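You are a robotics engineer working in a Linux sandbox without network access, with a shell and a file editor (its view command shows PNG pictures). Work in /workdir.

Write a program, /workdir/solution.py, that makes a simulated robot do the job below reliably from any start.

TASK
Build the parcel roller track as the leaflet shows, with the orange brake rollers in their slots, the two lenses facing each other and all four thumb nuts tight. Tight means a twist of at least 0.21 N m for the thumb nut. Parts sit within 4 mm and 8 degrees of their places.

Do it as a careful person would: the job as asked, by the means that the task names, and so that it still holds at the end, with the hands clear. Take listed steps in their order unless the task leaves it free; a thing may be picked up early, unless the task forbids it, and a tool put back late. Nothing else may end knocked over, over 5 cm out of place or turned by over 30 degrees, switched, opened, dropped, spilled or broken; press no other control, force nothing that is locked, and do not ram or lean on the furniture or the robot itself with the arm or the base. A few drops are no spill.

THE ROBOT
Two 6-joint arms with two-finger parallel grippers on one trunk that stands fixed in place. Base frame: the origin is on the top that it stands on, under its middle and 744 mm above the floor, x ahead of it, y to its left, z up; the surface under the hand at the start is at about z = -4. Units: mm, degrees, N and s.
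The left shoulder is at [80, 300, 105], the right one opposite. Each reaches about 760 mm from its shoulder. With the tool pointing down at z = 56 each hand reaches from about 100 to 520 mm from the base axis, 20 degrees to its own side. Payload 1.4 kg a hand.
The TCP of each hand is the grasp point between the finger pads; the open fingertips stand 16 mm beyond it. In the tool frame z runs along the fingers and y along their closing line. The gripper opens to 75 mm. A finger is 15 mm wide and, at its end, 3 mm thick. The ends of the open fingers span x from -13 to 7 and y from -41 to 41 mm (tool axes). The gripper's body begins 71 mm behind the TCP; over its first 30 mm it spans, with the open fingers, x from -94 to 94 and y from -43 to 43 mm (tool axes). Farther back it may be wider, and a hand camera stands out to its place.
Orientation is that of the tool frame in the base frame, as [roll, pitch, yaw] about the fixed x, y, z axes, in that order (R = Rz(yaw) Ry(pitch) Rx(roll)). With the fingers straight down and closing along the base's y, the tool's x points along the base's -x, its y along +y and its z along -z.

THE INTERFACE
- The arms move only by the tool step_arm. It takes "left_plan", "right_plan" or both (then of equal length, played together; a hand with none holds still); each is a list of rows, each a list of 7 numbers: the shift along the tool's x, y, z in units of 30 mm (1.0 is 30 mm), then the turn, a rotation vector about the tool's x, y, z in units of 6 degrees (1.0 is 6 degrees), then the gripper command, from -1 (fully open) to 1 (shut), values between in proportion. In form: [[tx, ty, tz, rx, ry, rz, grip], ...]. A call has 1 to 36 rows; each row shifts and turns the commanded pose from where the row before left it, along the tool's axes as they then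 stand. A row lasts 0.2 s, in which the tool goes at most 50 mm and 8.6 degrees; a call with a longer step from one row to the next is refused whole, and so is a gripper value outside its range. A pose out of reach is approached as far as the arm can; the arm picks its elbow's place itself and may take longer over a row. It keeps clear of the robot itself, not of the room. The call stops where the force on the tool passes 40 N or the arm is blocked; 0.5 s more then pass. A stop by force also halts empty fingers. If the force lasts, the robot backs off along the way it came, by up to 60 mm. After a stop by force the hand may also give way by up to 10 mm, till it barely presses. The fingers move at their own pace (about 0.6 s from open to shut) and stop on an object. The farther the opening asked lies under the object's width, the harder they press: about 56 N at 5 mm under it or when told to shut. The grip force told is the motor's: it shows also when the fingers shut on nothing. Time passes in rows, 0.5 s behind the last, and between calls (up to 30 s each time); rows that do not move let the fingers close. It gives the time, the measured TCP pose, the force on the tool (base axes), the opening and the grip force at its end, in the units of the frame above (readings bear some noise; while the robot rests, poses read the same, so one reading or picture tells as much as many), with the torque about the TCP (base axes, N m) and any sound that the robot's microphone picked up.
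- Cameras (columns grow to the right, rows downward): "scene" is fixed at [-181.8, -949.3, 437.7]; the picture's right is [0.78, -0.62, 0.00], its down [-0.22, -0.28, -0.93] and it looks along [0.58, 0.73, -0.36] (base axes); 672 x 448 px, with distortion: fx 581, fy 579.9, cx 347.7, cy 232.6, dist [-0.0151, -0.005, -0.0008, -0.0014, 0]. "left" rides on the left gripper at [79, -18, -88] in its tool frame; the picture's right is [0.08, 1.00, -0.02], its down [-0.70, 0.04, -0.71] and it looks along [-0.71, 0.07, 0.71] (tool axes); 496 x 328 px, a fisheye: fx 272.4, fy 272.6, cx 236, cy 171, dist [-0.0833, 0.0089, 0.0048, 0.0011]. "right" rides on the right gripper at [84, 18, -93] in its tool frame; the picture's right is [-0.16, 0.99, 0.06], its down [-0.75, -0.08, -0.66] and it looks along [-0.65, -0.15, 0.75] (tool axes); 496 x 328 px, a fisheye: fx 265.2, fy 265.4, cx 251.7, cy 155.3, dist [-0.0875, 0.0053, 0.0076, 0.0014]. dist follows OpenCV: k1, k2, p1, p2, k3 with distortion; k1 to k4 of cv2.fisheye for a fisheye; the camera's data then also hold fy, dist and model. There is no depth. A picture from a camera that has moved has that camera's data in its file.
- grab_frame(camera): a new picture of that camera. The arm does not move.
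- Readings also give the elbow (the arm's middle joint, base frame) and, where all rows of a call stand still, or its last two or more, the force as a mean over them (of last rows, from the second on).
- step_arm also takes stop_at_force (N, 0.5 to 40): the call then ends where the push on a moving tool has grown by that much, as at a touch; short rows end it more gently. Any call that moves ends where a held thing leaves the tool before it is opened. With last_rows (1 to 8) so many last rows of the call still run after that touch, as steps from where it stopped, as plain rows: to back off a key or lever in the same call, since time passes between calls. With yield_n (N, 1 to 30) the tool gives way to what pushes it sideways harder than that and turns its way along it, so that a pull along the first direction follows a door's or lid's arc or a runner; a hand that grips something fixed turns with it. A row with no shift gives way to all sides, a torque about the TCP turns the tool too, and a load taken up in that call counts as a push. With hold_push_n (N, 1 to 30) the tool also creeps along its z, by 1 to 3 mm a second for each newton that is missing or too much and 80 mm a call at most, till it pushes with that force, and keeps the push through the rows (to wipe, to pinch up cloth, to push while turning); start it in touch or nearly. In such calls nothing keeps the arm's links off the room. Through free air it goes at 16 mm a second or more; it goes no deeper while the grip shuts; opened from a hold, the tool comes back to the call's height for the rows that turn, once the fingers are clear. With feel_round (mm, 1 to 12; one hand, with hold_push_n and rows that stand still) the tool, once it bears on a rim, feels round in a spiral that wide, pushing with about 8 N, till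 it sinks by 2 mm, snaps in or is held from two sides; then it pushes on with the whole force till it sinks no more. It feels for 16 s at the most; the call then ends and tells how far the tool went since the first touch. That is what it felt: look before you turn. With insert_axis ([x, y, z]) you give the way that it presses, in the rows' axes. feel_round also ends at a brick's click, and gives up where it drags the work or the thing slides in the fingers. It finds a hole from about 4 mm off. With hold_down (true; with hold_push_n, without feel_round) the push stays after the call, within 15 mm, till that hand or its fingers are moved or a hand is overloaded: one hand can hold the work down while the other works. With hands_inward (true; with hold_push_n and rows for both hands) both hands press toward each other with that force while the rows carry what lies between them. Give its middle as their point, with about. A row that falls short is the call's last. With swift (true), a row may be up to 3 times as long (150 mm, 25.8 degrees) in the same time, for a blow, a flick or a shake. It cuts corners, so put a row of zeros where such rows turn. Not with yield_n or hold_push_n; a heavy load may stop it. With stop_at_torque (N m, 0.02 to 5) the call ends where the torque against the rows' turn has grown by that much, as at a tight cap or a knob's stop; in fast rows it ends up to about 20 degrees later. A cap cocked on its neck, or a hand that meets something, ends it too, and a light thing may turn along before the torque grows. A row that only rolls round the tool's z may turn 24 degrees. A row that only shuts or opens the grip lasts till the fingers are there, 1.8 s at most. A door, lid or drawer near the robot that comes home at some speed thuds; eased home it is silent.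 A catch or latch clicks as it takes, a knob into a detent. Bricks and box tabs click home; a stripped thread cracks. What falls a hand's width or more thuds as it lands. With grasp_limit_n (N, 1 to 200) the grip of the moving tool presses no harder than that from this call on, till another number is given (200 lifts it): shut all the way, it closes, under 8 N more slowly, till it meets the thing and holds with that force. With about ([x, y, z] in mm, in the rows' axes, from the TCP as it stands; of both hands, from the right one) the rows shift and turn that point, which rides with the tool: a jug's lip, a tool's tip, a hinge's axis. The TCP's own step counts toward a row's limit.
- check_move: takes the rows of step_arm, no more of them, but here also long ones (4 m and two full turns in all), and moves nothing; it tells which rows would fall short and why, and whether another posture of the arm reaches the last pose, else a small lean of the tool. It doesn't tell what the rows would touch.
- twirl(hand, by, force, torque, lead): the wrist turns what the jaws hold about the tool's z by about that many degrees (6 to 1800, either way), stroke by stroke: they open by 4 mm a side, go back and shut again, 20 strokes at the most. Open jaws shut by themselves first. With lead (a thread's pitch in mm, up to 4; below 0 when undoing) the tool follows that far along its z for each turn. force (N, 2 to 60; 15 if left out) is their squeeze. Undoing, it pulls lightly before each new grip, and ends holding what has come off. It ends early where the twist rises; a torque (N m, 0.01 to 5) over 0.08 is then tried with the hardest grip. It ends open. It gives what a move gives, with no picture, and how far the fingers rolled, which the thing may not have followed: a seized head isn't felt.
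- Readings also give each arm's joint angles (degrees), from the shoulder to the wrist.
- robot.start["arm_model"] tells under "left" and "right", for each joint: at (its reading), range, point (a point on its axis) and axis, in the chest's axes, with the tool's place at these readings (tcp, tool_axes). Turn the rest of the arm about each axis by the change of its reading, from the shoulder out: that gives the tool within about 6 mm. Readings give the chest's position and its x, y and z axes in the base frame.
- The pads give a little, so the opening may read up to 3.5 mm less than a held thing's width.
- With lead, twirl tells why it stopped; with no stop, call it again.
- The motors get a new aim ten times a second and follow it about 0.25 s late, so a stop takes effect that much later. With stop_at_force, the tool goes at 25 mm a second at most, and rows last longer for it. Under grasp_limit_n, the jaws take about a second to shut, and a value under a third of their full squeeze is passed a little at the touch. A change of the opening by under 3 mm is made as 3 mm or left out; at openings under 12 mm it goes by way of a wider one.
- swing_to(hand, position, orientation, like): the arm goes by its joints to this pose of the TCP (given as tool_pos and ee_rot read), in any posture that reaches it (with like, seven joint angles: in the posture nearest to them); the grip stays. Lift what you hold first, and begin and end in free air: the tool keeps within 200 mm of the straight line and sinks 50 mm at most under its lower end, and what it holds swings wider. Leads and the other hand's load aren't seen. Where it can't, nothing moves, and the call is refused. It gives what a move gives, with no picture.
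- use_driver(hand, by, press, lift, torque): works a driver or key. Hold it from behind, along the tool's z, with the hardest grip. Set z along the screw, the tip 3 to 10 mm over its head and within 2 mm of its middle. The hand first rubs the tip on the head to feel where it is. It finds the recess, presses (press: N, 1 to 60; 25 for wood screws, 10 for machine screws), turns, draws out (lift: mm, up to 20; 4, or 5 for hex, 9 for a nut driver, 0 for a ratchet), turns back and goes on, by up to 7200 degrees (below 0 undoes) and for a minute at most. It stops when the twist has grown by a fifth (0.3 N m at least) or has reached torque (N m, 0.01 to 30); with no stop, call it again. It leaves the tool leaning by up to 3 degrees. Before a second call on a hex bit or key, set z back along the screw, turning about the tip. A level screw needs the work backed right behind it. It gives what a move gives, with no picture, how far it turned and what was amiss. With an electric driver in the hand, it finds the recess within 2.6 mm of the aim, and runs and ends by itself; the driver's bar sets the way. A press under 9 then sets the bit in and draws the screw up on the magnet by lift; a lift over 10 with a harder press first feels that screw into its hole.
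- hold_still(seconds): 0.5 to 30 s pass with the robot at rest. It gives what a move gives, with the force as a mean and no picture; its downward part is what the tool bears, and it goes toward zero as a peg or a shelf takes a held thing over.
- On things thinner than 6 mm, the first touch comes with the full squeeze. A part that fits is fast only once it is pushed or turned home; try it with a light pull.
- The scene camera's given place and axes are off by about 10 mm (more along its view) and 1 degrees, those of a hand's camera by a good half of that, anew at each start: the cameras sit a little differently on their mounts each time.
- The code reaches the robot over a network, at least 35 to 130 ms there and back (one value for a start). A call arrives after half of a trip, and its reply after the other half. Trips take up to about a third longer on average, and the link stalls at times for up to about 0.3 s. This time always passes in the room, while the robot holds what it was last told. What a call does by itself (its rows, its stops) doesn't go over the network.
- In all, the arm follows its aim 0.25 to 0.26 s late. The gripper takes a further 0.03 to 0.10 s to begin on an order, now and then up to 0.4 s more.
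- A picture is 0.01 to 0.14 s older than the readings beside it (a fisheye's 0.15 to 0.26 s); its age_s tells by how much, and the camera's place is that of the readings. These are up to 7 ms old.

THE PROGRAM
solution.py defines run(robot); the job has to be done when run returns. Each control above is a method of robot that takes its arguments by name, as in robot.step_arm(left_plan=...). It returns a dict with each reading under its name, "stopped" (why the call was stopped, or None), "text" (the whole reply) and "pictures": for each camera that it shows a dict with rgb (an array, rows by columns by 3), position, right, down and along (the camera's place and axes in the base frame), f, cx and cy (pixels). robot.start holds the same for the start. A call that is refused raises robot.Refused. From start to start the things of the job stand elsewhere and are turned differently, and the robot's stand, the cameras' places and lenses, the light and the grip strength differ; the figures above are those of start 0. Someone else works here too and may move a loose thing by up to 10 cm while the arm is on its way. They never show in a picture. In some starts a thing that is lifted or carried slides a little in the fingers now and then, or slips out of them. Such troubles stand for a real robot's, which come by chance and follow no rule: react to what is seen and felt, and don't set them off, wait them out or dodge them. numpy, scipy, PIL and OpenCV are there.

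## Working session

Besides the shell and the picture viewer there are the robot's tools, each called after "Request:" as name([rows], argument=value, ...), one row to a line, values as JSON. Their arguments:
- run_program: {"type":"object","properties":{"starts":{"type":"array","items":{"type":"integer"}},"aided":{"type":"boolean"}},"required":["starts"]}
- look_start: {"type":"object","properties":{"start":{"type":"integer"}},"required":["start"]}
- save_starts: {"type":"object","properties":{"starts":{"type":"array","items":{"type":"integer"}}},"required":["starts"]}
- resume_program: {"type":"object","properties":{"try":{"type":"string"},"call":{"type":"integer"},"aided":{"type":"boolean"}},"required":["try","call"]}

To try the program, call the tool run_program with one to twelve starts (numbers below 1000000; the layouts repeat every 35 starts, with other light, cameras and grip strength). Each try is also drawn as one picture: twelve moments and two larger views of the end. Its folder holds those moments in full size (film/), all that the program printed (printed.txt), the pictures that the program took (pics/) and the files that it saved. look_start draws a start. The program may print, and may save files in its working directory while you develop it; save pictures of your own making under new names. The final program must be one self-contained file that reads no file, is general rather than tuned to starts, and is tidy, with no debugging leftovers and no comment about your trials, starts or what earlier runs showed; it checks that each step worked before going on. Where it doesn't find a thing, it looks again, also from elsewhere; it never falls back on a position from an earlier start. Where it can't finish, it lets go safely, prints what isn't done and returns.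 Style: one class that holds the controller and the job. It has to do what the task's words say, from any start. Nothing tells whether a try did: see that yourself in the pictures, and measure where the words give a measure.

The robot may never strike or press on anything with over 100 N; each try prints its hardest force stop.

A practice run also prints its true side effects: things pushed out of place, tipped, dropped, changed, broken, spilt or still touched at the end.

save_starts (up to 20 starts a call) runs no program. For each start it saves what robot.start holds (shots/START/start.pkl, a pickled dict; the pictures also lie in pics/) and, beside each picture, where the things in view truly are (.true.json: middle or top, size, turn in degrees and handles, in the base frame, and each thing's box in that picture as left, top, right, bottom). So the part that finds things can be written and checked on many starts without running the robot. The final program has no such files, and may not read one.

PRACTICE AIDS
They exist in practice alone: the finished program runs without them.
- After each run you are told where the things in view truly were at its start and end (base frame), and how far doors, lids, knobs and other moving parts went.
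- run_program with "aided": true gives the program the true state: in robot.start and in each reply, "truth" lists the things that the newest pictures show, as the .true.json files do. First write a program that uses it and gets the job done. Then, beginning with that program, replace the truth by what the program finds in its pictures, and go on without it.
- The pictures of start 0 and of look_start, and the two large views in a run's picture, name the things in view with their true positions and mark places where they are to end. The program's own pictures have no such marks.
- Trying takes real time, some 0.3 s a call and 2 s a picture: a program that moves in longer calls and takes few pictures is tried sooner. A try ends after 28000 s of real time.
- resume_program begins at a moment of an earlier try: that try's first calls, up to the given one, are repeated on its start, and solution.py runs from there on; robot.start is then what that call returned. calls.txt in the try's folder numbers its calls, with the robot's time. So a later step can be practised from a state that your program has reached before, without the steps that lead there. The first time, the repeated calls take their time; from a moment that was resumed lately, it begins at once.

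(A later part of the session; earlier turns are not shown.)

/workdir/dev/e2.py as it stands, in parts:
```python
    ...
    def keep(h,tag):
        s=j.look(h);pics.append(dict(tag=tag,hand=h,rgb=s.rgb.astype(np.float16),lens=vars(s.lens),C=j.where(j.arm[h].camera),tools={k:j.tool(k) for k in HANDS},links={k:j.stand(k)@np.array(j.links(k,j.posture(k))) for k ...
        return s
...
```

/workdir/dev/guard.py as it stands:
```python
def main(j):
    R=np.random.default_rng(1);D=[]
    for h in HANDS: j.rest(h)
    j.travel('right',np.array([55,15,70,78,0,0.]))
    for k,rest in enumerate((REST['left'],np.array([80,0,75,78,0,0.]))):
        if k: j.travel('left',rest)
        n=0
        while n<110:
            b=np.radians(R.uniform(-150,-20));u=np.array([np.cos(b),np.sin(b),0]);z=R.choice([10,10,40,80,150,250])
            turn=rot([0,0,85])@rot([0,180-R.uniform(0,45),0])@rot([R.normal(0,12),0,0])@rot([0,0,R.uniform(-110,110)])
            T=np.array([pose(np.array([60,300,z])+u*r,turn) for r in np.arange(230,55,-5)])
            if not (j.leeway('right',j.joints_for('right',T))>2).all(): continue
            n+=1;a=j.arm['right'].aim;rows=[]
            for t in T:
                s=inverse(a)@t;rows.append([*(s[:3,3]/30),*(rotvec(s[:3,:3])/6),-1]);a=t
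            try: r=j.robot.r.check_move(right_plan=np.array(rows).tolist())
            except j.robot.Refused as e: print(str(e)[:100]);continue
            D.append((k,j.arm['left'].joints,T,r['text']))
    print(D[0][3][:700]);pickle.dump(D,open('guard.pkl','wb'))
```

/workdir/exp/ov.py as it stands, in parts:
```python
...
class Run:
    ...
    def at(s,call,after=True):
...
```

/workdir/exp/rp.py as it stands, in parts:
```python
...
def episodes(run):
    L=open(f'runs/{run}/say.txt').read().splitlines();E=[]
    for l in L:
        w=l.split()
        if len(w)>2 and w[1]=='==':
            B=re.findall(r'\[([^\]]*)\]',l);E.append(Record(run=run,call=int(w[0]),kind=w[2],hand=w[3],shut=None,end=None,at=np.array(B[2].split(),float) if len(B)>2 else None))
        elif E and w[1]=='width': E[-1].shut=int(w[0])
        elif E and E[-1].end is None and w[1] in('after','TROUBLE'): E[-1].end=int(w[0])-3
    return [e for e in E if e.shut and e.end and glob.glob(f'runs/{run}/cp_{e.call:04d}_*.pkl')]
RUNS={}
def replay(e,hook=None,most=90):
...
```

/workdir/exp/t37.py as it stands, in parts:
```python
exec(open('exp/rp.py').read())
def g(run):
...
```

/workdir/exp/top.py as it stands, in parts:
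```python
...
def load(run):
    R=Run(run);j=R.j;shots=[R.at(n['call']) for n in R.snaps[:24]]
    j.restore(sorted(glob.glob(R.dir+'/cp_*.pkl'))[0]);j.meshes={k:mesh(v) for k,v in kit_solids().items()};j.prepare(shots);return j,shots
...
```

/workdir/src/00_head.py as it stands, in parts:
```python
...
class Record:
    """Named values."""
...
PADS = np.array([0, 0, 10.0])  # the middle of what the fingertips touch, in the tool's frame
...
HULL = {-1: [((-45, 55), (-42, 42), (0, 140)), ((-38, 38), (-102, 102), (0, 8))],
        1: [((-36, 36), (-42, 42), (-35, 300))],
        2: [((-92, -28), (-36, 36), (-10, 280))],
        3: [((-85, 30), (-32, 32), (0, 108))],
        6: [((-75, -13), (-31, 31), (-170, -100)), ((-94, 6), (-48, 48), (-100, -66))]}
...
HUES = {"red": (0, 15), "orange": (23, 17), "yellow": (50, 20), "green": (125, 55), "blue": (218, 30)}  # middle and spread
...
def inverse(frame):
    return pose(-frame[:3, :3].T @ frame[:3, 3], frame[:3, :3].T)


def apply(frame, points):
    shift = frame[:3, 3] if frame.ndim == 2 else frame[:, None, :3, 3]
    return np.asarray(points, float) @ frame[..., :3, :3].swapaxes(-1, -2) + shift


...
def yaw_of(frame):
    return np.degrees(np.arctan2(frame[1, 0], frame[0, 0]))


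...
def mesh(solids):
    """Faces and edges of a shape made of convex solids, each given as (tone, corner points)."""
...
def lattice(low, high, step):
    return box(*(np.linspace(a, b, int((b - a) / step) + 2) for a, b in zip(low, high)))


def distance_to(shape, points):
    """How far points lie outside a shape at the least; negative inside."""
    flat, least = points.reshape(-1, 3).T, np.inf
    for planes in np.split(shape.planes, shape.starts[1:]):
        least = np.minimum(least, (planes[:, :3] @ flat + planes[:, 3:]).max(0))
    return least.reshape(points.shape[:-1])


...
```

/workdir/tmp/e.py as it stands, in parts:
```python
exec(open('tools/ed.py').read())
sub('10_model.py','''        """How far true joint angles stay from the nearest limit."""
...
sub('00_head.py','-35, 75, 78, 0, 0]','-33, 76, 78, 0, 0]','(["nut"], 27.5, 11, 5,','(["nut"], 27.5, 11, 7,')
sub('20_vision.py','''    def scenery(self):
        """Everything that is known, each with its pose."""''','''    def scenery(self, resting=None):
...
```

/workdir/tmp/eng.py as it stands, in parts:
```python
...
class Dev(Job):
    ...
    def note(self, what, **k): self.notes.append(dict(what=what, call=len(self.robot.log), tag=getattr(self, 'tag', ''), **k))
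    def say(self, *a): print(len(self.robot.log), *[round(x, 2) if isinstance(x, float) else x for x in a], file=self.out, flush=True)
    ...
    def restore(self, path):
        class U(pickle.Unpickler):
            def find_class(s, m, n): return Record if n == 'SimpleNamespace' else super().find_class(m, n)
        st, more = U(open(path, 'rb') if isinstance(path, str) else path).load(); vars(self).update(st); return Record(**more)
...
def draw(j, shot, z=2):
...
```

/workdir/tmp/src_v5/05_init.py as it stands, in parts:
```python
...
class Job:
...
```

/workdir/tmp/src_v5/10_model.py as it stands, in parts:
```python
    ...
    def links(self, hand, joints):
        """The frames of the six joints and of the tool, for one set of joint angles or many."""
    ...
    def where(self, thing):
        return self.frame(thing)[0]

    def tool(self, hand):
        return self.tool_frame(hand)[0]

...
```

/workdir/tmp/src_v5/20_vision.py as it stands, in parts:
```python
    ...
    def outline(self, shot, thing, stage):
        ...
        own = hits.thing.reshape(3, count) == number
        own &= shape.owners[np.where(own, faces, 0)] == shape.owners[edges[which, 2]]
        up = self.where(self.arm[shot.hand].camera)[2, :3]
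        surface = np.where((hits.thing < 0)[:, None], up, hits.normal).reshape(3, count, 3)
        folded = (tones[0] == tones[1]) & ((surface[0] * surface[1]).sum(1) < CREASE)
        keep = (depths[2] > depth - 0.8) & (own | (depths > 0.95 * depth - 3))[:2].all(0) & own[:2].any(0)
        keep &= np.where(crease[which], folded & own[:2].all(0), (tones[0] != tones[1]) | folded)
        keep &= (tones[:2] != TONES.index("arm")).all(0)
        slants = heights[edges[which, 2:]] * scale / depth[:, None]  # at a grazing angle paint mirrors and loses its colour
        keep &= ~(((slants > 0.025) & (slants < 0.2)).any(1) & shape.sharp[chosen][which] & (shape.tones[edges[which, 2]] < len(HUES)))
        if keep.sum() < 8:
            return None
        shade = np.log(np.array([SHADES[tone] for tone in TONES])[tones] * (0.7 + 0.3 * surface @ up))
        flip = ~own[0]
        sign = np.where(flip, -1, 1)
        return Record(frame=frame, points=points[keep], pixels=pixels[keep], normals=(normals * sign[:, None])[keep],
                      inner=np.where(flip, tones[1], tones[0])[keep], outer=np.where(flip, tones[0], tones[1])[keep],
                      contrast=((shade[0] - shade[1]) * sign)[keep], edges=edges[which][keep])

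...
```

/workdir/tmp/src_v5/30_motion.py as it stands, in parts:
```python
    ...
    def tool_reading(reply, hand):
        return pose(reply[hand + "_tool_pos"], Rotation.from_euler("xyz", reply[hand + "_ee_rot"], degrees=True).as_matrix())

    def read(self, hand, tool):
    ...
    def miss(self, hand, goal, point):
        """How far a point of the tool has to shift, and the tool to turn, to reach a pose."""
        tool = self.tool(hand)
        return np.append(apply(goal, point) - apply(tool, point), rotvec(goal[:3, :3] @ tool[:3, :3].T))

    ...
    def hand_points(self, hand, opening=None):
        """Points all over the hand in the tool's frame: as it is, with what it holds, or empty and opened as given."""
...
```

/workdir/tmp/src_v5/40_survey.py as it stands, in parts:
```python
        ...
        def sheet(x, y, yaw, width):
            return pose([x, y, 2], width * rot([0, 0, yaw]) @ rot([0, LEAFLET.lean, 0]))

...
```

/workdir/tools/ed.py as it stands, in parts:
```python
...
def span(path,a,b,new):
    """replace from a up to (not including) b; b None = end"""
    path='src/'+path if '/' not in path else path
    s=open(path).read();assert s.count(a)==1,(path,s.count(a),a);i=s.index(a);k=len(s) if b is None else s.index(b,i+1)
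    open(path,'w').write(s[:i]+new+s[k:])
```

```bash
cd /workdir; OMP_NUM_THREADS=1 python3 exp/ov.py 035_start140 2 1.4 712-728 895-903 2>&1 | tail -3; grep -E '^(74[0-9]|75[0-9]|91[89]|9[2-9][0-9]|1[01][0-9][0-9]) (==|find|on nut|raked|at grip)' runs/035_start140/say.txt | sed -E 's/ +/ /g' | cut -c1-130
```

```text
740 at grip 0.83 [-1.72 1.17 -5.63 0.76 0.89 -0.19]
751 find nut [0.45 0.06]
751 == nut left 4.27 [ 0.5 0. -0.87] [-4.5 0. 18.21] [634.4 436.76] to [-156. 69.] True t 1371.4
918 at grip None [-2.93 2.23 -5.95 1.03 2.04 0.4 ]
929 find nut [0.41 0.13]
929 == nut right 9.57 [-0.59 0. -0.81] [ 5.29 0. 17.69] [ 542.96 -621.56] to [156. 69.] True t 1785.2
942 at grip 0.79 [ 0.82 0.34 -0.79 -1.06 2.14 -0.51]
968 == strokes right [-0.1 0. -0.99] [-140. -380.]
1085 == nut left inf [ 0.81 0. -0.59] [-7.28 0. 15.7 ] [ 678.93 -420.28] to [156. -69.] True t 2153.8
1085 == rake right [ 24. 137. 90.] 6.48 [ 678.93 -420.28] 2153.8
1097 on nut [-1.13 -1.6 3.03 0.08 0.4 -0.25]
1098 raked [-3.93 -2.31 1.21 0.04 0.74 -0.61]
1100 == nut left inf [ 0.81 0. -0.59] [-7.28 0. 15.7 ] [ 662.23 -424.53] to [156. -69.] True t 2188.6
1100 == rake right [ 20. 143. 90.] 4.75 [ 662.23 -424.53] 2188.6
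1108 on nut [ 0.27 -2.09 1.51 0.02 -0.01 -0.1 ]
1109 raked [ 0.53 -2.68 1.91 -0.33 -0.28 0.05]
1111 == nut left inf [ 0.81 0. -0.59] [-7.28 0. 15.7 ] [ 643.02 -426.06] to [156. -69.] True t 2207.9
1111 == rake right [ 16. 149. 90.] 3.46 [ 643.02 -426.06] 2207.9
1119 on nut [-0.73 -0.53 3.98 0.1 -0.1 -0.26]
1120 raked [-2.92 -2.23 4.21 -0.05 0.46 -0.62]
1122 == nut right 4.43 [ 0.5 0. -0.87] [-4.5 0. 18.21] [ 623.83 -426.77] to [156. -69.] True t 2227.3
1133 at grip 0.69 [ 1.04 -0.46 0.36 0.62 -0.56 0.05]
1170 == strokes right [-0.21 0. -0.98] [-115. -380.]
```

View /workdir/tmp/a.png

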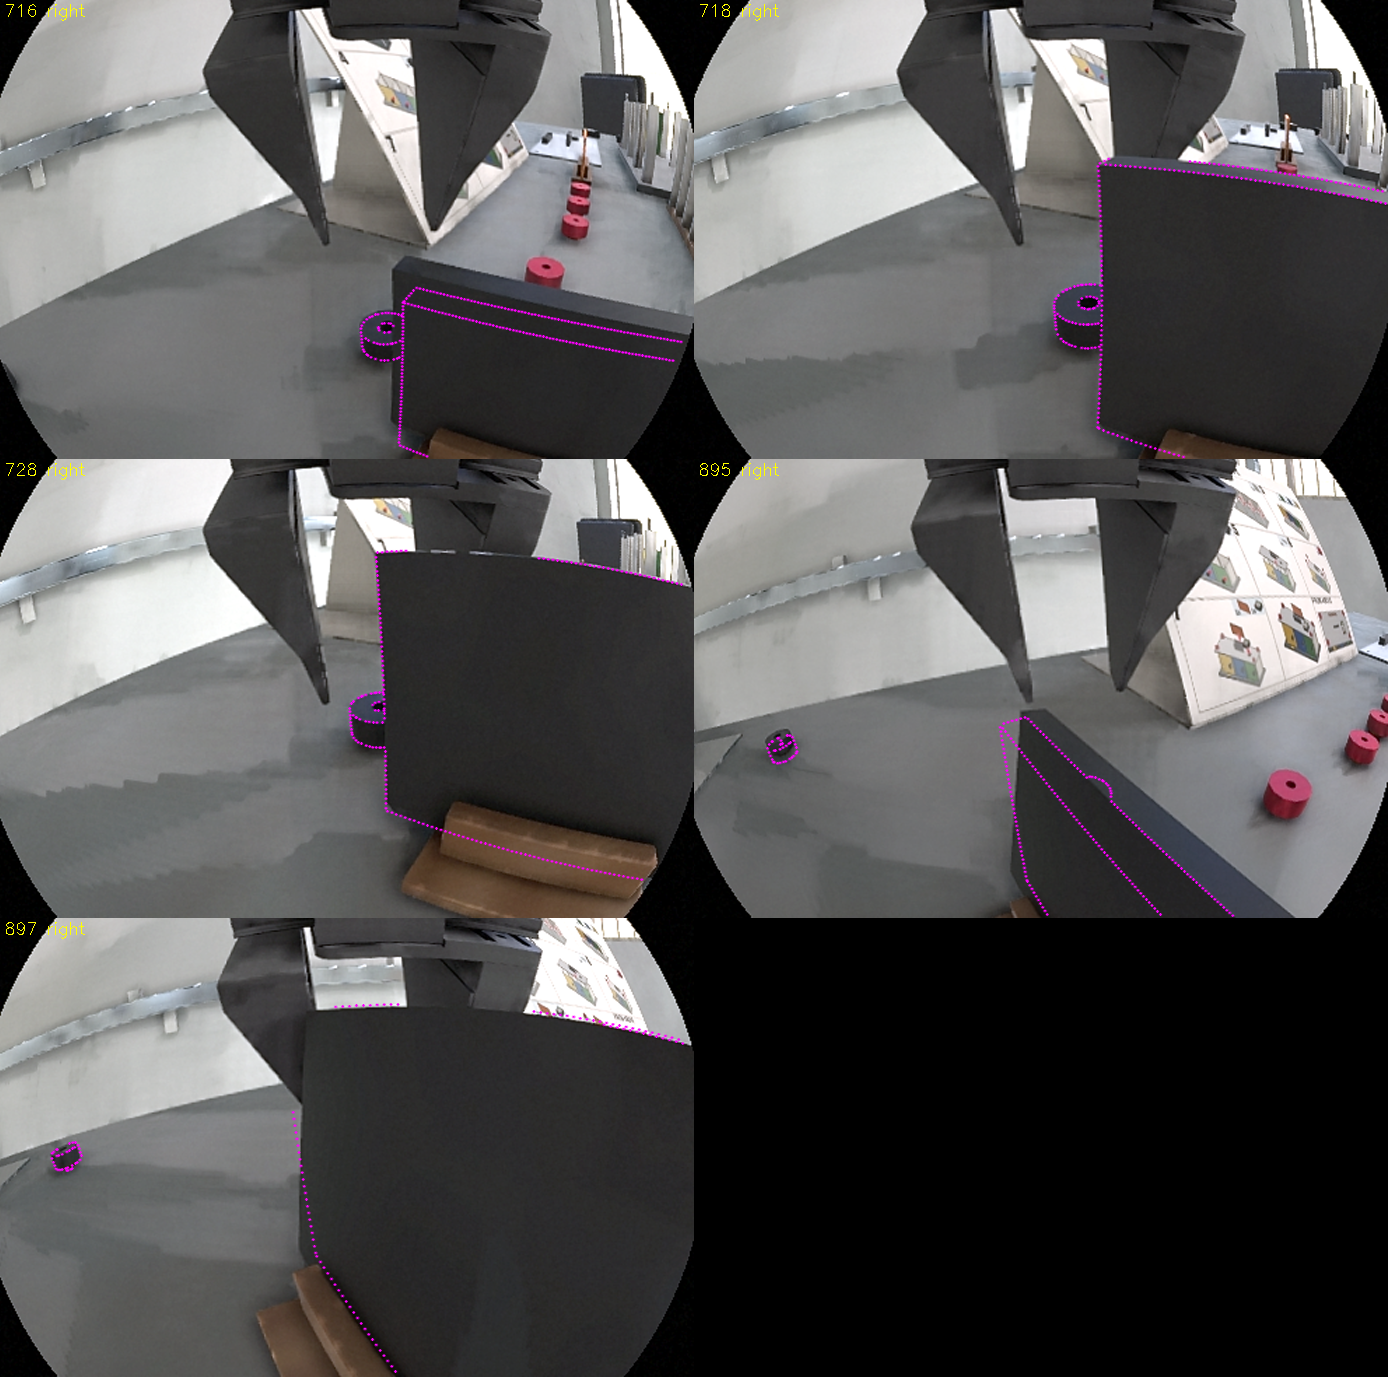

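```bash
cd /workdir; sed -n 1,40p exp/ov.py | cut -c1-260
```

```text
# overlay viewer: ov.py run cols zoom call call ... (calls: nearest picture at or before; a-b ranges); env RAW=1 no overlay
exec(open('exp/off.py').read())
import os
class Run:
    def __init__(s,run):
        s.dir='runs/'+run;s.r=pickle.load(open(s.dir+'/rec.pkl','rb'));s.snaps=[n for n in s.r['notes'] if n['what']=='snap']
        cps=sorted(glob.glob(s.dir+'/cp_*.pkl'));st=int(run.split('start')[1].split('_')[0])
        s.j=j=Dev.__new__(Dev);j.notes=[];j.out=sys.stdout;j.robot=Record(log=[]);j.restore(cps[0]);j.reply={}
        for a in j.arm.values(): a.bias=getattr(a,"bias",slice(-6,None))
        s.pics=sorted((p for p in glob.glob(s.dir+'/pics/*.png') if not os.path.basename(p).startswith('000')),key=lambda p:int(os.path.basename(p).split('_')[0]))
        j.meshes={k:mesh(v) for k,v in kit_solids().items()};j.report=lambda *a:None
    def at(s,call,after=True):
        k=max(i for i,n in enumerate(s.snaps) if n['call']<=call);n=s.snaps[k];j=s.j
        j.parts=[]
        for kind,par_,local,delta in n['parts']:
            j.parts.append(Record(kind=kind,parent=j.parts[0] if par_=='base' else par_,local=local,delta=delta,mesh=j.meshes[kind],share=None,sides=np.zeros(4)))
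        j.base=j.parts[0] if j.parts else None;m=n.get('after',n['mean']) if after else n['mean']
        m=np.append(m,np.zeros(6));j.mean=m.copy();j.cov=n['cov'].astype(float) if 'cov' in n else np.eye(len(m))*1e-4
        for (h,a),x,w in zip(j.arm.items(),n['stance'],n['widths']): a.joints,a.sag,a.play=x;a.width=w;a.fingers.mesh=finger_mesh(round(w))
        path=s.pics[k-len(s.snaps)];assert n['hand'] in path
        s.note=n;return j.develop(n['hand'],load_pic(path))
if __name__=='__main__' and 'ov.py' in sys.argv[0]:
    R=Run(sys.argv[1]);cols,z=int(sys.argv[2]),float(sys.argv[3]);ims=[]
    calls=[]
    for a in sys.argv[4:]:
        calls+=[n['call'] for n in R.snaps if int(a.split('-')[0])<=n['call']<=int(a.split('-')[1])] if '-' in a else [int(a)]
    for c in calls:
        sh=R.at(c)
        if os.environ.get('RAW'): R.j.parts=[];R.j.furniture=[]
        R.j.furniture=[];im=draw(R.j,sh,z)[::-1,::-1].copy();cv2.putText(im,f"{R.note['call']} {sh.hand}",(4,16),0,.55,(0,255,255),1);ims.append(im)
    sheet(ims,cols)
```

```bash
cd /workdir; cat > exp/t44.py <<'EOF'
exec(open('exp/ov.py').read())
R=Run('035_start140');j=R.j
for pic,c in((728,726),(728,733),(728,902),(728,910)):
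    R.at(pic);r=R.r['log'][c-1][2];j.arm['right'].width=r['right_width'];j.read('right',j.tool_reading(r,'right'))
    stop=[p for p in j.parts if p.kind=='stop'][0];T=inverse(j.where(stop))@j.tool('right')
    d=lambda P:(j.size*distance_to(stop.mesh,apply(T,P)/j.size)).min().round(1)
    P=apply(inverse(T),j.size*lattice(stop.mesh.low,stop.mesh.high,3));a=j.arm['right']
    print(c,'now',d(j.hand_points('right')),'dense',[d(lattice(*zip(*s),20)) for s in HULL[6]],[(distance_to(m,P).min().round(1),P[distance_to(m,P).argmin()].round()) for m in(a.hull[6].mesh,a.hull[7].mesh,a.fingers.mesh)])
EOF
OMP_NUM_THREADS=1 python3 exp/t44.py;  OMP_NUM_THREADS=1 python3 exp/ov.py 035_start155 3 0.9 525-590 2>&1 | tail -3; awk '$1>=515 && $1<=590' runs/035_start155/say.txt | sed -E 's/ +/ /g' | cut -c1-130 | head -20
```

```text
726 now 11.0 dense [np.float64(38.5), np.float64(6.2)] [(np.float64(1.3), array([  7.,   3., -67.])), (np.float64(23.2), array([ 29., -15., -81.])), (np.float64(10.3), array([ 17., -10., -73.]))]
733 now 10.0 dense [np.float64(38.9), np.float64(5.2)] [(np.float64(1.0), array([  7.,   4., -66.])), (np.float64(24.0), array([ 29., -15., -79.])), (np.float64(10.5), array([ 18., -11., -73.]))]
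902 now 1.4 dense [np.float64(38.1), np.float64(-0.8)] [(np.float64(-0.4), array([  5.,  22., -66.])), (np.float64(-4.6), array([ 59.,   9., -99.])), (np.float64(-7.0), array([  1.,  24., -64.]))]
910 now 1.2 dense [np.float64(38.0), np.float64(-0.9)] [(np.float64(-0.6), array([  5.,  26., -67.])), (np.float64(-5.1), array([  58.,    9., -100.])), (np.float64(-5.0), array([  3.,  24., -65.]))]
517 set [-0.1 0. 41.4 -0.2 0. 38. ] sd 0.9 sh [0.66 0.55] [ 0.1 -0.2 0.4 -1. 0.2 -0.3] [-0. -0.2 0.1] [0.3, -0.3, -1.0]
518 in [-1.3 -0.6 38.7 -1.3 -0.7 32.5] sd 1.0 sh [0.66 0.55] [ 0.1 -0.2 0.4 -1. 0.2 -0.3] [-0. -0.2 0.1] [-0.7, -0.6, -1.3]
521 sunk28 [-0.1 -0.7 27.3 -0.4 -0.6 27.3] sd 0.8 sh [0.7 0.57] [ 0.2 -0.2 0. -0.8 0.1 -0.3] [ 0. -0.2 0.2] [0.3, 0.3, -1.0]
524 sunk19 [-0.7 0.6 19.2 -0.4 0.5 17.1] sd 0.8 sh [0.76 0.57] [ 0.1 -0.3 -0.2 -0.9 0.1 -0.4] [ 0. -0.2 0.1] [0.3, 0.3, -0.6]
527 down [-1.2 -0.3 0. -0.2 -0.5 0.5] sd 0.6 sh [1. 0.59] [ 0.1 -0.5 -0.4 -1. -0. -0.4] [ 0. -0.4 0.1] [0.2, -0.1, 0.8]
530 after 0 0.97 [-0. -1.21 -0.24 0.38 0.03 -0.14] base [-34.75 -13.13 0. 0. 0. 0.52]
530 == bar right 4.85 [ 0.41 0. -0.91] [-4.07 0. 21.98] [518.57 11.24] to [ 0. -69.] True t 951.4
535 TROUBLE the bar isn't where it should be
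545 find bar [0.57]
545 == bar left 6.13 [ 0.41 0. -0.91] [-4.07 0. 21.99] [521.06 11.32] to [ 0. -69.] True t 979.1
552 TROUBLE the bar isn't where it should be
564 find bar [0.58 0. ]
564 == bar right 10.58 [ 0.31 0. -0.95] [-32.76 0. 22.37] [519.11 11.62] to [ 0. -69.] True t 1024.9
569 TROUBLE the bar isn't where it should be
581 find bar [0.58]
581 == bar left 11.0 [ 0.74 0. -0.67] [-7.43 0. 19.55] [519.38 12.43] to [ 0. -69.] True t 1062.6
589 at grip 0.94 [ 0.92 0.07 0.81 -0.16 -0.08 0.24]
590 width 17.2 17.8
```

View /workdir/tmp/a.png

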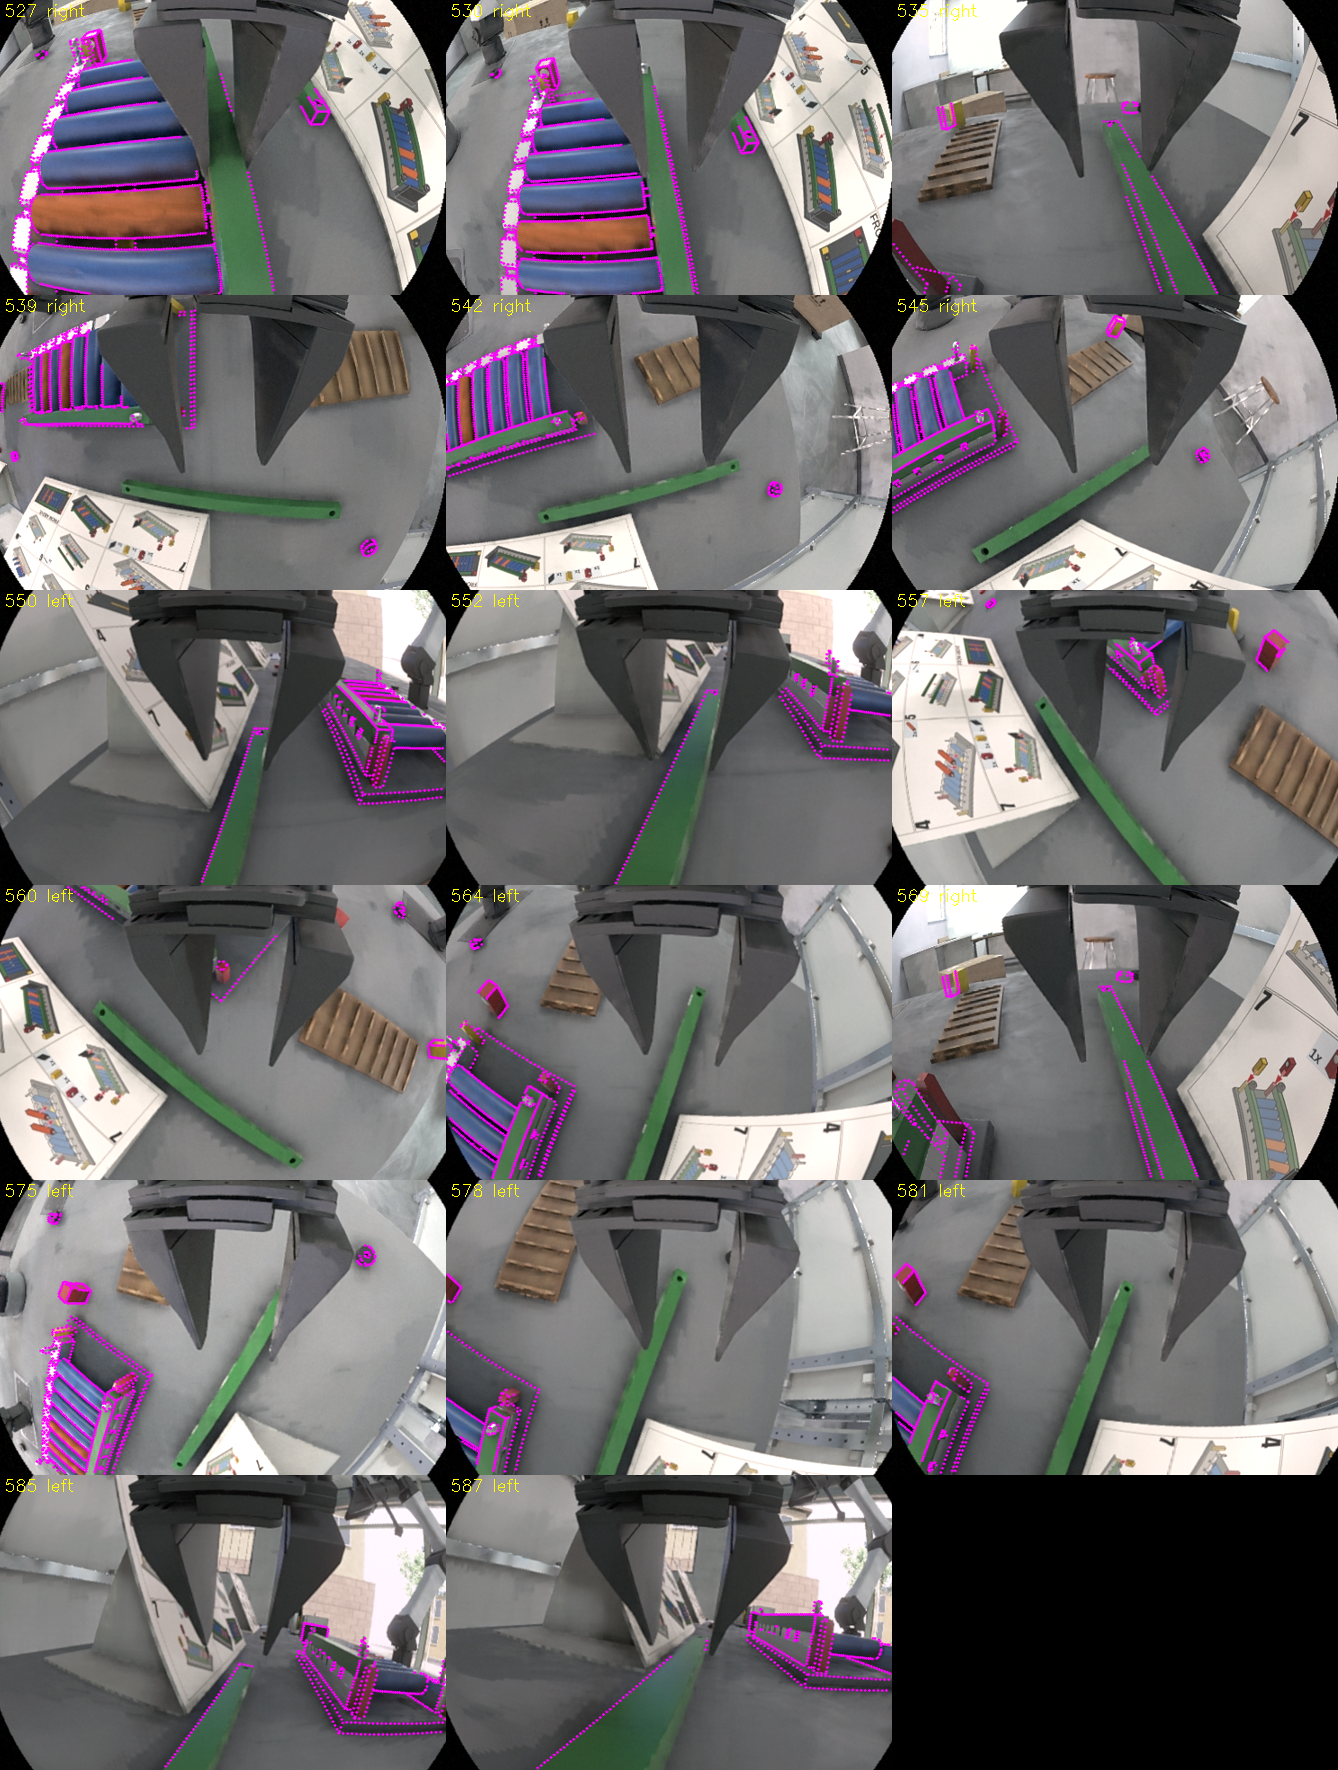

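```bash
cd /workdir; cat > exp/t45.py <<'EOF'
exec(open('exp/rp.py').read())
for run,c0,c1,kind in(('035_start155',530,535,'bar'),('035_start155',None,166,'rail'),('035_start155',None,629,'nut'),('035_start143',None,124,'rail'),('035_start145',None,175,'rail'),('035_start144',None,1093,'nut')):
    l=[l for l in open(f'runs/{run}/say.txt') if f' == {kind}' in l and int(l.split()[0])<c1][-1];w=l.split()
    e=Record(run=run,call=int(w[0]),kind=kind,hand=w[3],shut=c1+1,end=c1,at=np.array(re.findall(r'\[([^\]]*)\]',l)[2].split(),float))
    try: print(run,kind,e.at,[(c,p.share and round(p.share,2),p.points,j.where(p)[:2,3].round(1).tolist(),round(float(yaw_of(j.where(p))),1)) for c,h,j,p in replay(e)])
    except IndexError: print(run,'no cp')
    print('   then',[re.findall(r'\[([^\]]*)\]',l)[2] for l in open(f'runs/{run}/say.txt') if f' == {kind}' in l and int(l.split()[0])>=c1][:2])
EOF
head -12 exp/off.py | cut -c1-200; OMP_NUM_THREADS=1 python3 exp/t45.py
python3 - <<'EOF'
exec(open('tools/ed.py').read())
span('20_vision.py','        slants = heights','        if keep.sum() < 8:','''        if thing.parent is not None:  # seen along its face, paint mirrors and loses its colour, which would bias fine work
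            slants = heights[edges[which, 2:]] * scale / depth[:, None]
            painted = shape.sharp[chosen][which] & (shape.tones[edges[which, 2]] < len(HUES))
            keep &= ~(painted & ((slants > 0.025) & (slants < 0.2)).any(1))
''')
EOF
python3 build.py full; OMP_NUM_THREADS=1 python3 exp/t45.py | head -2
```

```text
import glob,pickle,sys
_s=''.join(open(f).read() for f in sorted(glob.glob('src/*.py')))+open('dev/common.py').read()+open('dev/aid.py').read()
open('tmp/eng.py','w').write(_s);exec(compile(_s,'tmp/eng.py','exec'))
def job(st): return Dev(Record(start=pickle.load(open(f'shots/{st}/start.pkl','rb')),Refused=KeyError))
def things(s):
    import json;best=[]
    for c in ('scene','left','right'):
        for t in json.load(open(f'shots/{s}/pics/000_{c}.true.json'))['things']:
            if not any(b['name']==t['name'] and b['centre']==t['centre'] for b in best): best.append(t)
    return best
def load_pic(path):
    import json;d=json.load(open(path.replace('.png','.json')));d=d.get('camera_data',d);d['rgb']=cv2.imread(path)[...,::-1];return d
035_start155 bar [518.57  11.24] [(535, 0.71, 105, [538.0, -2.6], 78.6)]
   then ['521.06  11.32', '519.11  11.62']
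035_start155 rail [473.26  93.11] [(159, 0.73, 213, [473.2, 93.1], 82.2), (161, 0.76, 243, [473.1, 93.2], 82.2)]
   then ['472.82  94.19']
035_start155 nut [  17.54 -460.82] [(628, 0.0, 83, [17.5, -460.8], -0.0), (629, 0.0, 84, [17.5, -460.8], -0.0)]
   then ['  50.39 -525.67', ' 391.84 -639.74']
035_start143 rail [ 485.09 -161.78] [(122, 0.77, 268, [485.0, -161.7], 88.0), (124, 0.72, 196, [469.7, -171.1], 88.0)]
   then [' 467.26 -239.11', '444.13 191.98']
035_start145 rail [461.78 136.2 ] [(167, 0.78, 233, [461.8, 136.3], 105.6), (169, 0.7, 291, [461.9, 136.4], 105.6), (173, 0.0, 269, [461.9, 136.3], 105.6)]
   then ['469.42 125.46', '469.23 126.76']
035_start144 nut [603.01 305.13] [(1083, 0.76, 88, [603.6, 305.2], -0.0), (1085, 0.75, 110, [603.5, 305.1], 0.0)]
   then ['606.08 301.85']
035_start155 bar [518.57  11.24] [(535, 0.69, 133, [538.2, -1.7], 78.5)]
   then ['521.06  11.32', '519.11  11.62']
```

```bash
cd /workdir; cat > exp/t46.py <<'EOF'
exec(open('exp/rp.py').read())
run,kind='035_start155','bar';ims=[]
e=Record(run=run,call=530,kind=kind,hand='right',shut=536,end=535,at=np.array([518,11.]))
m0=Job.match
def match(j,shot,t,need=.3):
    if not ims: f=j.furniture;j.furniture=[];ims.append(draw(j,shot,1.6)[::-1,::-1].copy());j.furniture=f
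    a=j.tool('right');b=j.where(t);s=m0(j,shot,t,need)
    if s is not None: print(t.kind,round(s,2),t.points,'tool moved',j.miss('right',a,PADS),'thing',(j.where(t)-b)[:3,3])
    return s
Job.match=match
for c,h,j,p in replay(e): j.furniture=[];ims.append(draw(j,j.last,1.6)[::-1,::-1].copy())
sheet(ims,2);print(j.arm['right'].joints)
for x in RUNS[run].r['log'][530:535]: print(x[0],len(x[1].get('right_plan',[])),x[2].get('t'),x[2].get('right_tool_pos'),x[2].get('right_ee_rot'),x[2].get('right_ft_force'))
EOF
OMP_NUM_THREADS=1 python3 exp/t46.py
```

```text
base 0.0 26 tool moved [0. 0. 0. 0. 0. 0.] thing [0. 0. 0.]
bar 0.0 132 tool moved [0. 0. 0. 0. 0. 0.] thing [0. 0. 0.]
bar 0.0 141 tool moved [0. 0. 0. 0. 0. 0.] thing [0. 0. 0.]
bar 0.69 133 tool moved [ 1.13 -0.06  1.57  0.11 -0.32 -0.  ] thing [22.87 -3.02 -0.04]
nut 0.31 19 tool moved [ 0.53  1.79  1.93  0.41 -0.31  0.21] thing [ 0.07  0.05 -0.01]
[ 32.8   58.8   29.04  69.27 -19.4  -40.41]
step_arm 0 957.4 [345.2, -194.3, 124.9] [-178.3, 0.1, -104.0] [-1.6, -0.9, -2.2]
swing_to 0 958.1 [345.2, -194.3, 124.9] [-178.3, 0.1, -104.0] [-0.9, -0.8, -1.9]
step_arm 14 961.7 [507.9, 22.5, 76.1] [-178.7, 29.6, -102.5] [1.1, 0.8, 0.5]
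swing_to 0 962.5 [508.1, 22.3, 76.2] [-178.7, 29.6, -102.5] [1.9, 1.0, -0.1]
grab_frame 0 None None None None
```

View /workdir/tmp/a.png

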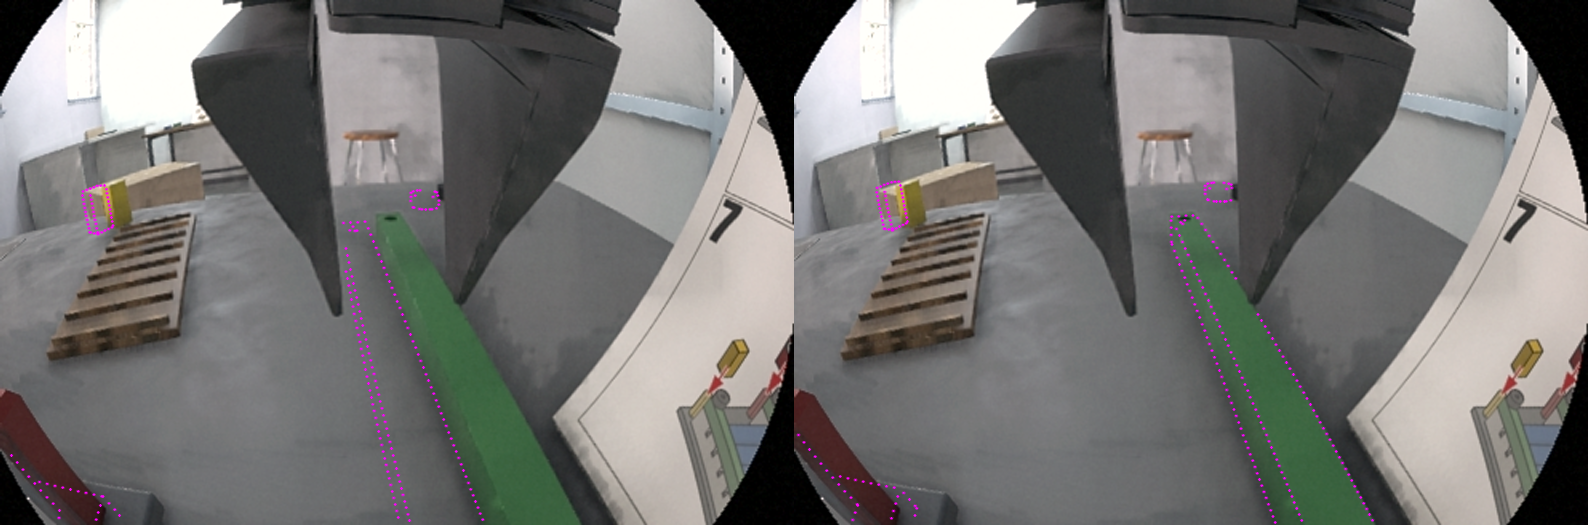

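```bash
cd /workdir; cat > exp/t47.py <<'EOF'
exec(open('exp/ov.py').read())
R=Run('035_start155');j=R.j
for cp in sorted(glob.glob(R.dir+'/cp_*'))[::5]:
    j.restore(cp);a=j.arm['right'];print(cp[-18:],j.mean[a.offsets],j.mean[a.stand],j.mean[a.camera.delta].round(1),'sd',np.sqrt(np.diag(j.cov))[a.offsets])
for c in(530,535,539,542,545,569):
    R.at(c,after=False);print(c,j.arm['right'].joints,j.tool('right')[:3,3]-j.links('right',j.arm['right'].joints)[-1][:3,3],np.array([s for s in R.note.get('shares',[]) if s is not None]))
print([l for l in R.r['log'][533][2]['text'].splitlines() if 'right' in l])
EOF
OMP_NUM_THREADS=1 python3 exp/t47.py
```

```text
5/cp_0118_rail.pkl [ 0.38 -0.06  1.17  4.37  1.66 -3.23] [24.5   3.29 -1.32 -0.02 -1.05  0.  ] [ 4.7  1.7 14.   0.1 -0.2 -0.2] sd [0.29 0.17 0.29 0.24 0.08 0.88]
cp_0273_roller.pkl [ 0.35  0.16  0.86  4.44  1.64 -3.33] [24.28  2.93 -1.44 -0.06 -1.08  0.  ] [ 4.4  1.2 12.7  0.1 -0.3 -0.2] sd [0.27 0.08 0.14 0.13 0.05 0.27]
/cp_0437_brake.pkl [ 0.32 -0.    0.99  4.45  1.62 -3.41] [24.61  3.28 -1.31 -0.06 -1.04  0.  ] [ 4.5  1.6 12.8  0.2 -0.4 -0.2] sd [0.27 0.05 0.1  0.1  0.04 0.2 ]
55/cp_0554_bar.pkl [ 0.23  0.08  0.81  4.54  1.63 -3.39] [23.38  4.11 -2.2  -0.07 -1.03  0.  ] [ 4.5  1.6 12.4  0.2 -0.3 -0.2] sd [0.24 0.05 0.09 0.09 0.03 0.17]
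55/cp_0831_nut.pkl [ 0.21  0.11  0.61  4.65  1.71 -3.38] [23.14  4.44 -2.84 -0.05 -1.05  0.  ] [ 4.5  1.5 12.6  0.1 -0.3 -0.2] sd [0.2  0.04 0.08 0.08 0.03 0.17]
55/cp_1122_nut.pkl [ 0.15  0.14  0.6   4.7   1.66 -3.36] [23.48  4.42 -2.79 -0.04 -1.01  0.  ] [ 4.5  1.2 12.4  0.  -0.3 -0.2] sd [0.2  0.03 0.07 0.07 0.02 0.16]
530 [ 27.14  11.67  91.65  75.33   0.99 -48.86] [ 5.74 -8.94  0.98] [0.64 0.74 0.97 0.64 0.53 0.58 0.79 0.51 0.96 0.56 0.73]
535 [ 32.8   58.8   29.04  69.27 -19.4  -40.41] [  9.   -12.96 -10.13] [0.   0.72 0.32]
539 [  67.87   39.9    63.54   73.28   55.87 -111.53] [17.44 -4.97 -4.95] [0.   0.88 0.88 0.79 0.87 0.92 0.91 0.89 0.86 0.59]
542 [  56.38   33.35   51.31   73.44   35.6  -103.95] [10.81 -4.22 -6.95] [0.86 0.71 0.99 0.94 0.49 0.   0.84 0.47 0.89 0.59]
545 [ 39.03  35.67  46.22  72.31   9.97 -96.17] [ 7.14 -5.91 -9.62] [0.46 0.86 0.91 0.87 0.   0.88 0.92 0.76]
569 [ 31.56  59.22  26.4   76.12 -15.29 -42.98] [  7.88 -12.46  -7.43] [0.   0.3  0.   0.   0.74]
['right_tool_pos: [508.1, 22.3, 76.2]', 'right_ee_rot: [-178.7, 29.6, -102.5]', 'right_ft_force: [1.9, 1.0, -0.1]', 'right_torque: [0.0, 0.05, -0.01]', 'right_width: 33.9', 'right_grasp_force: 0.0', 'right_joint angles: [32.8, 58.8, 0.0, 29.2, 69.1, 70.7, -40.4]', 'right_elbow: [266.9, -167.2, 241.8]']
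```

```bash
cd /workdir; cat > exp/t48.py <<'EOF'
import sys,re,glob,pickle,numpy as np,types
np.set_printoptions(precision=1,suppress=True,linewidth=200)
for d in sorted(sum((glob.glob(f'runs/{a}*') for a in sys.argv[1:]),[])):
    R=pickle.load(open(d+'/rec.pkl','rb'));st,_=pickle.load(open(sorted(glob.glob(d+'/cp_*'))[-1],'rb'));o=''
    for n in R['notes']:
        if n['what']=='snap' and 'shares' in n:
            k=n['hand']=='right';q=n['stance'][k][0]
            if q[2]<33: s=[x for x in n['shares'] if x is not None];o+=f" {n['hand'][0]}{n['call']}:{q[2]:.0f}:{sum(x>0 for x in s)}/{len(s)}"
    print(d[-3:],[st['mean'][a.stand][:2].round().tolist() for a in st['arm'].values()],o[:330])
EOF
python3 exp/t48.py 035 031
```

```text
130 [[17.0, -1.0], [-2.0, -1.0]]  r564:28:1/1 l826:27:1/1 l827:27:1/1 l836:27:1/1 l1117:27:1/1 l1118:27:1/1 l1127:27:1/1
131 [[-17.0, 3.0], [3.0, -4.0]]  r1025:30:1/1 r1032:27:1/1 l1231:30:9/9 l1359:26:1/1 l1361:27:1/1 l1372:29:1/1
132 [[11.0, -1.0], [16.0, 1.0]] 
133 [[-3.0, 1.0], [-4.0, 2.0]]  l1014:28:2/2 l1024:29:2/2
134 [[6.0, -6.0], [3.0, -3.0]]  l522:29:3/3 l542:28:3/3 r848:26:2/2 r849:26:2/2 r857:28:2/2 r1001:28:1/1 r1003:30:1/1 r1014:28:1/1 l1165:31:2/2
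135 [[10.0, -1.0], [6.0, -2.0]]  r923:31:8/10 r925:28:9/9 r932:28:9/10 r942:31:9/10 r945:27:10/10 r947:27:10/10 r951:23:8/10 r960:25:10/10 r963:24:9/10 r965:24:9/10 r972:19:10/10 r981:18:10/10 r984:21:9/10 r986:21:8/10 r989:23:8/10 r996:29:9/10 r1177:29:1/1 r1197:26:1/1 l1342:31:2/2 l1662:30:1/1
136 [[-7.0, 0.0], [-2.0, -4.0]]  r396:32:11/11 r466:27:12/12 r1109:32:3/3
137 [[3.0, 1.0], [7.0, 0.0]]  r953:27:1/1 r961:28:1/1
138 [[-3.0, 1.0], [7.0, -1.0]]  l989:30:2/2 l997:27:2/2
139 [[14.0, -2.0], [12.0, 3.0]]  r896:26:1/2
140 [[0.0, -5.0], [1.0, -6.0]]  r716:27:1/2 r718:27:2/2 r745:27:1/1 l756:28:1/1 l764:30:1/1 r895:31:2/2 r933:25:2/2 r945:20:2/2 r1089:32:1/1 r1103:26:1/1 r1114:28:1/1 r1125:29:1/1 r1136:32:1/1
141 [[5.0, -4.0], [13.0, -5.0]]  l1177:27:1/1 l1187:27:1/1
142 [[14.0, -1.0], [15.0, -2.0]]  l947:25:2/2 l960:27:1/2 l1073:27:1/1 l1075:31:1/1 l1083:26:1/1
143 [[2.0, 3.0], [1.0, 1.0]]  r865:28:1/1 r890:30:9/9 l1001:25:1/1 l1026:28:1/1
144 [[-3.0, -3.0], [9.0, 4.0]]  l411:33:13/13 l424:32:12/13 r638:28:2/2 l1083:26:1/1 l1107:26:1/1 l1117:30:1/1
145 [[5.0, 1.0], [21.0, -3.0]]  l221:32:4/4 l543:31:12/12 r878:26:3/3 r891:29:2/3 r1011:29:1/1 r1013:31:1/1 r1022:29:1/1
150 [[14.0, -3.0], [-4.0, 2.0]]  l671:29:1/1 l680:30:1/1 r974:28:1/1 r976:32:1/1 r999:33:1/1 r1008:30:1/1 r1020:26:1/1 r1031:29:1/1 r1033:32:1/1 r1040:29:1/1
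154 [[-9.0, -2.0], [-22.0, -0.0]]  l898:27:1/1 l905:30:1/1 l1043:29:1/1 l1067:28:1/1 l1265:26:1/1 l1266:26:1/1 l1275:31:1/1
155 [[12.0, 2.0], [24.0, 4.0]]  r404:27:5/7 r414:29:5/7 r535:29:2/3 l550:24:7/9 r569:26:2/5 l585:31:4/6 l962:25:1/1 l970:30:1/1
156 [[14.0, -1.0], [-15.0, -4.0]] 
159 [[-9.0, -3.0], [7.0, -4.0]]  r1147:27:10/10 r1161:32:10/10
163 [[2.0, 3.0], [4.0, 1.0]]  l829:29:3/3 l841:26:1/3 l1133:25:1/1 l1134:25:1/1 l1140:28:1/1
```

```bash
cd /workdir; cat > exp/t49.py <<'EOF'
exec(open('exp/ov.py').read())
R=Run('035_start155');j=R.j;ims=[]
for c in(404,414,535,569,550,552):
    sh=R.at(c,after=False);j.furniture=[];ims.append(draw(j,sh,1.05)[::-1,::-1].copy());print(c,j.arm[sh.hand].joints)
sheet(ims,3)
EOF
OMP_NUM_THREADS=1 python3 exp/t49.py
```

```text
404 [52.96 59.72 26.82 79.22  7.01 53.21]
414 [52.66 61.55 28.59 76.76  6.27 52.42]
535 [ 32.8   58.8   29.04  69.27 -19.4  -40.41]
569 [ 31.56  59.22  26.4   76.12 -15.29 -42.98]
550 [-30.78  58.96  24.16  77.94  19.97  71.65]
552 [-30.14  56.6   40.6   65.81  20.36  71.25]
```

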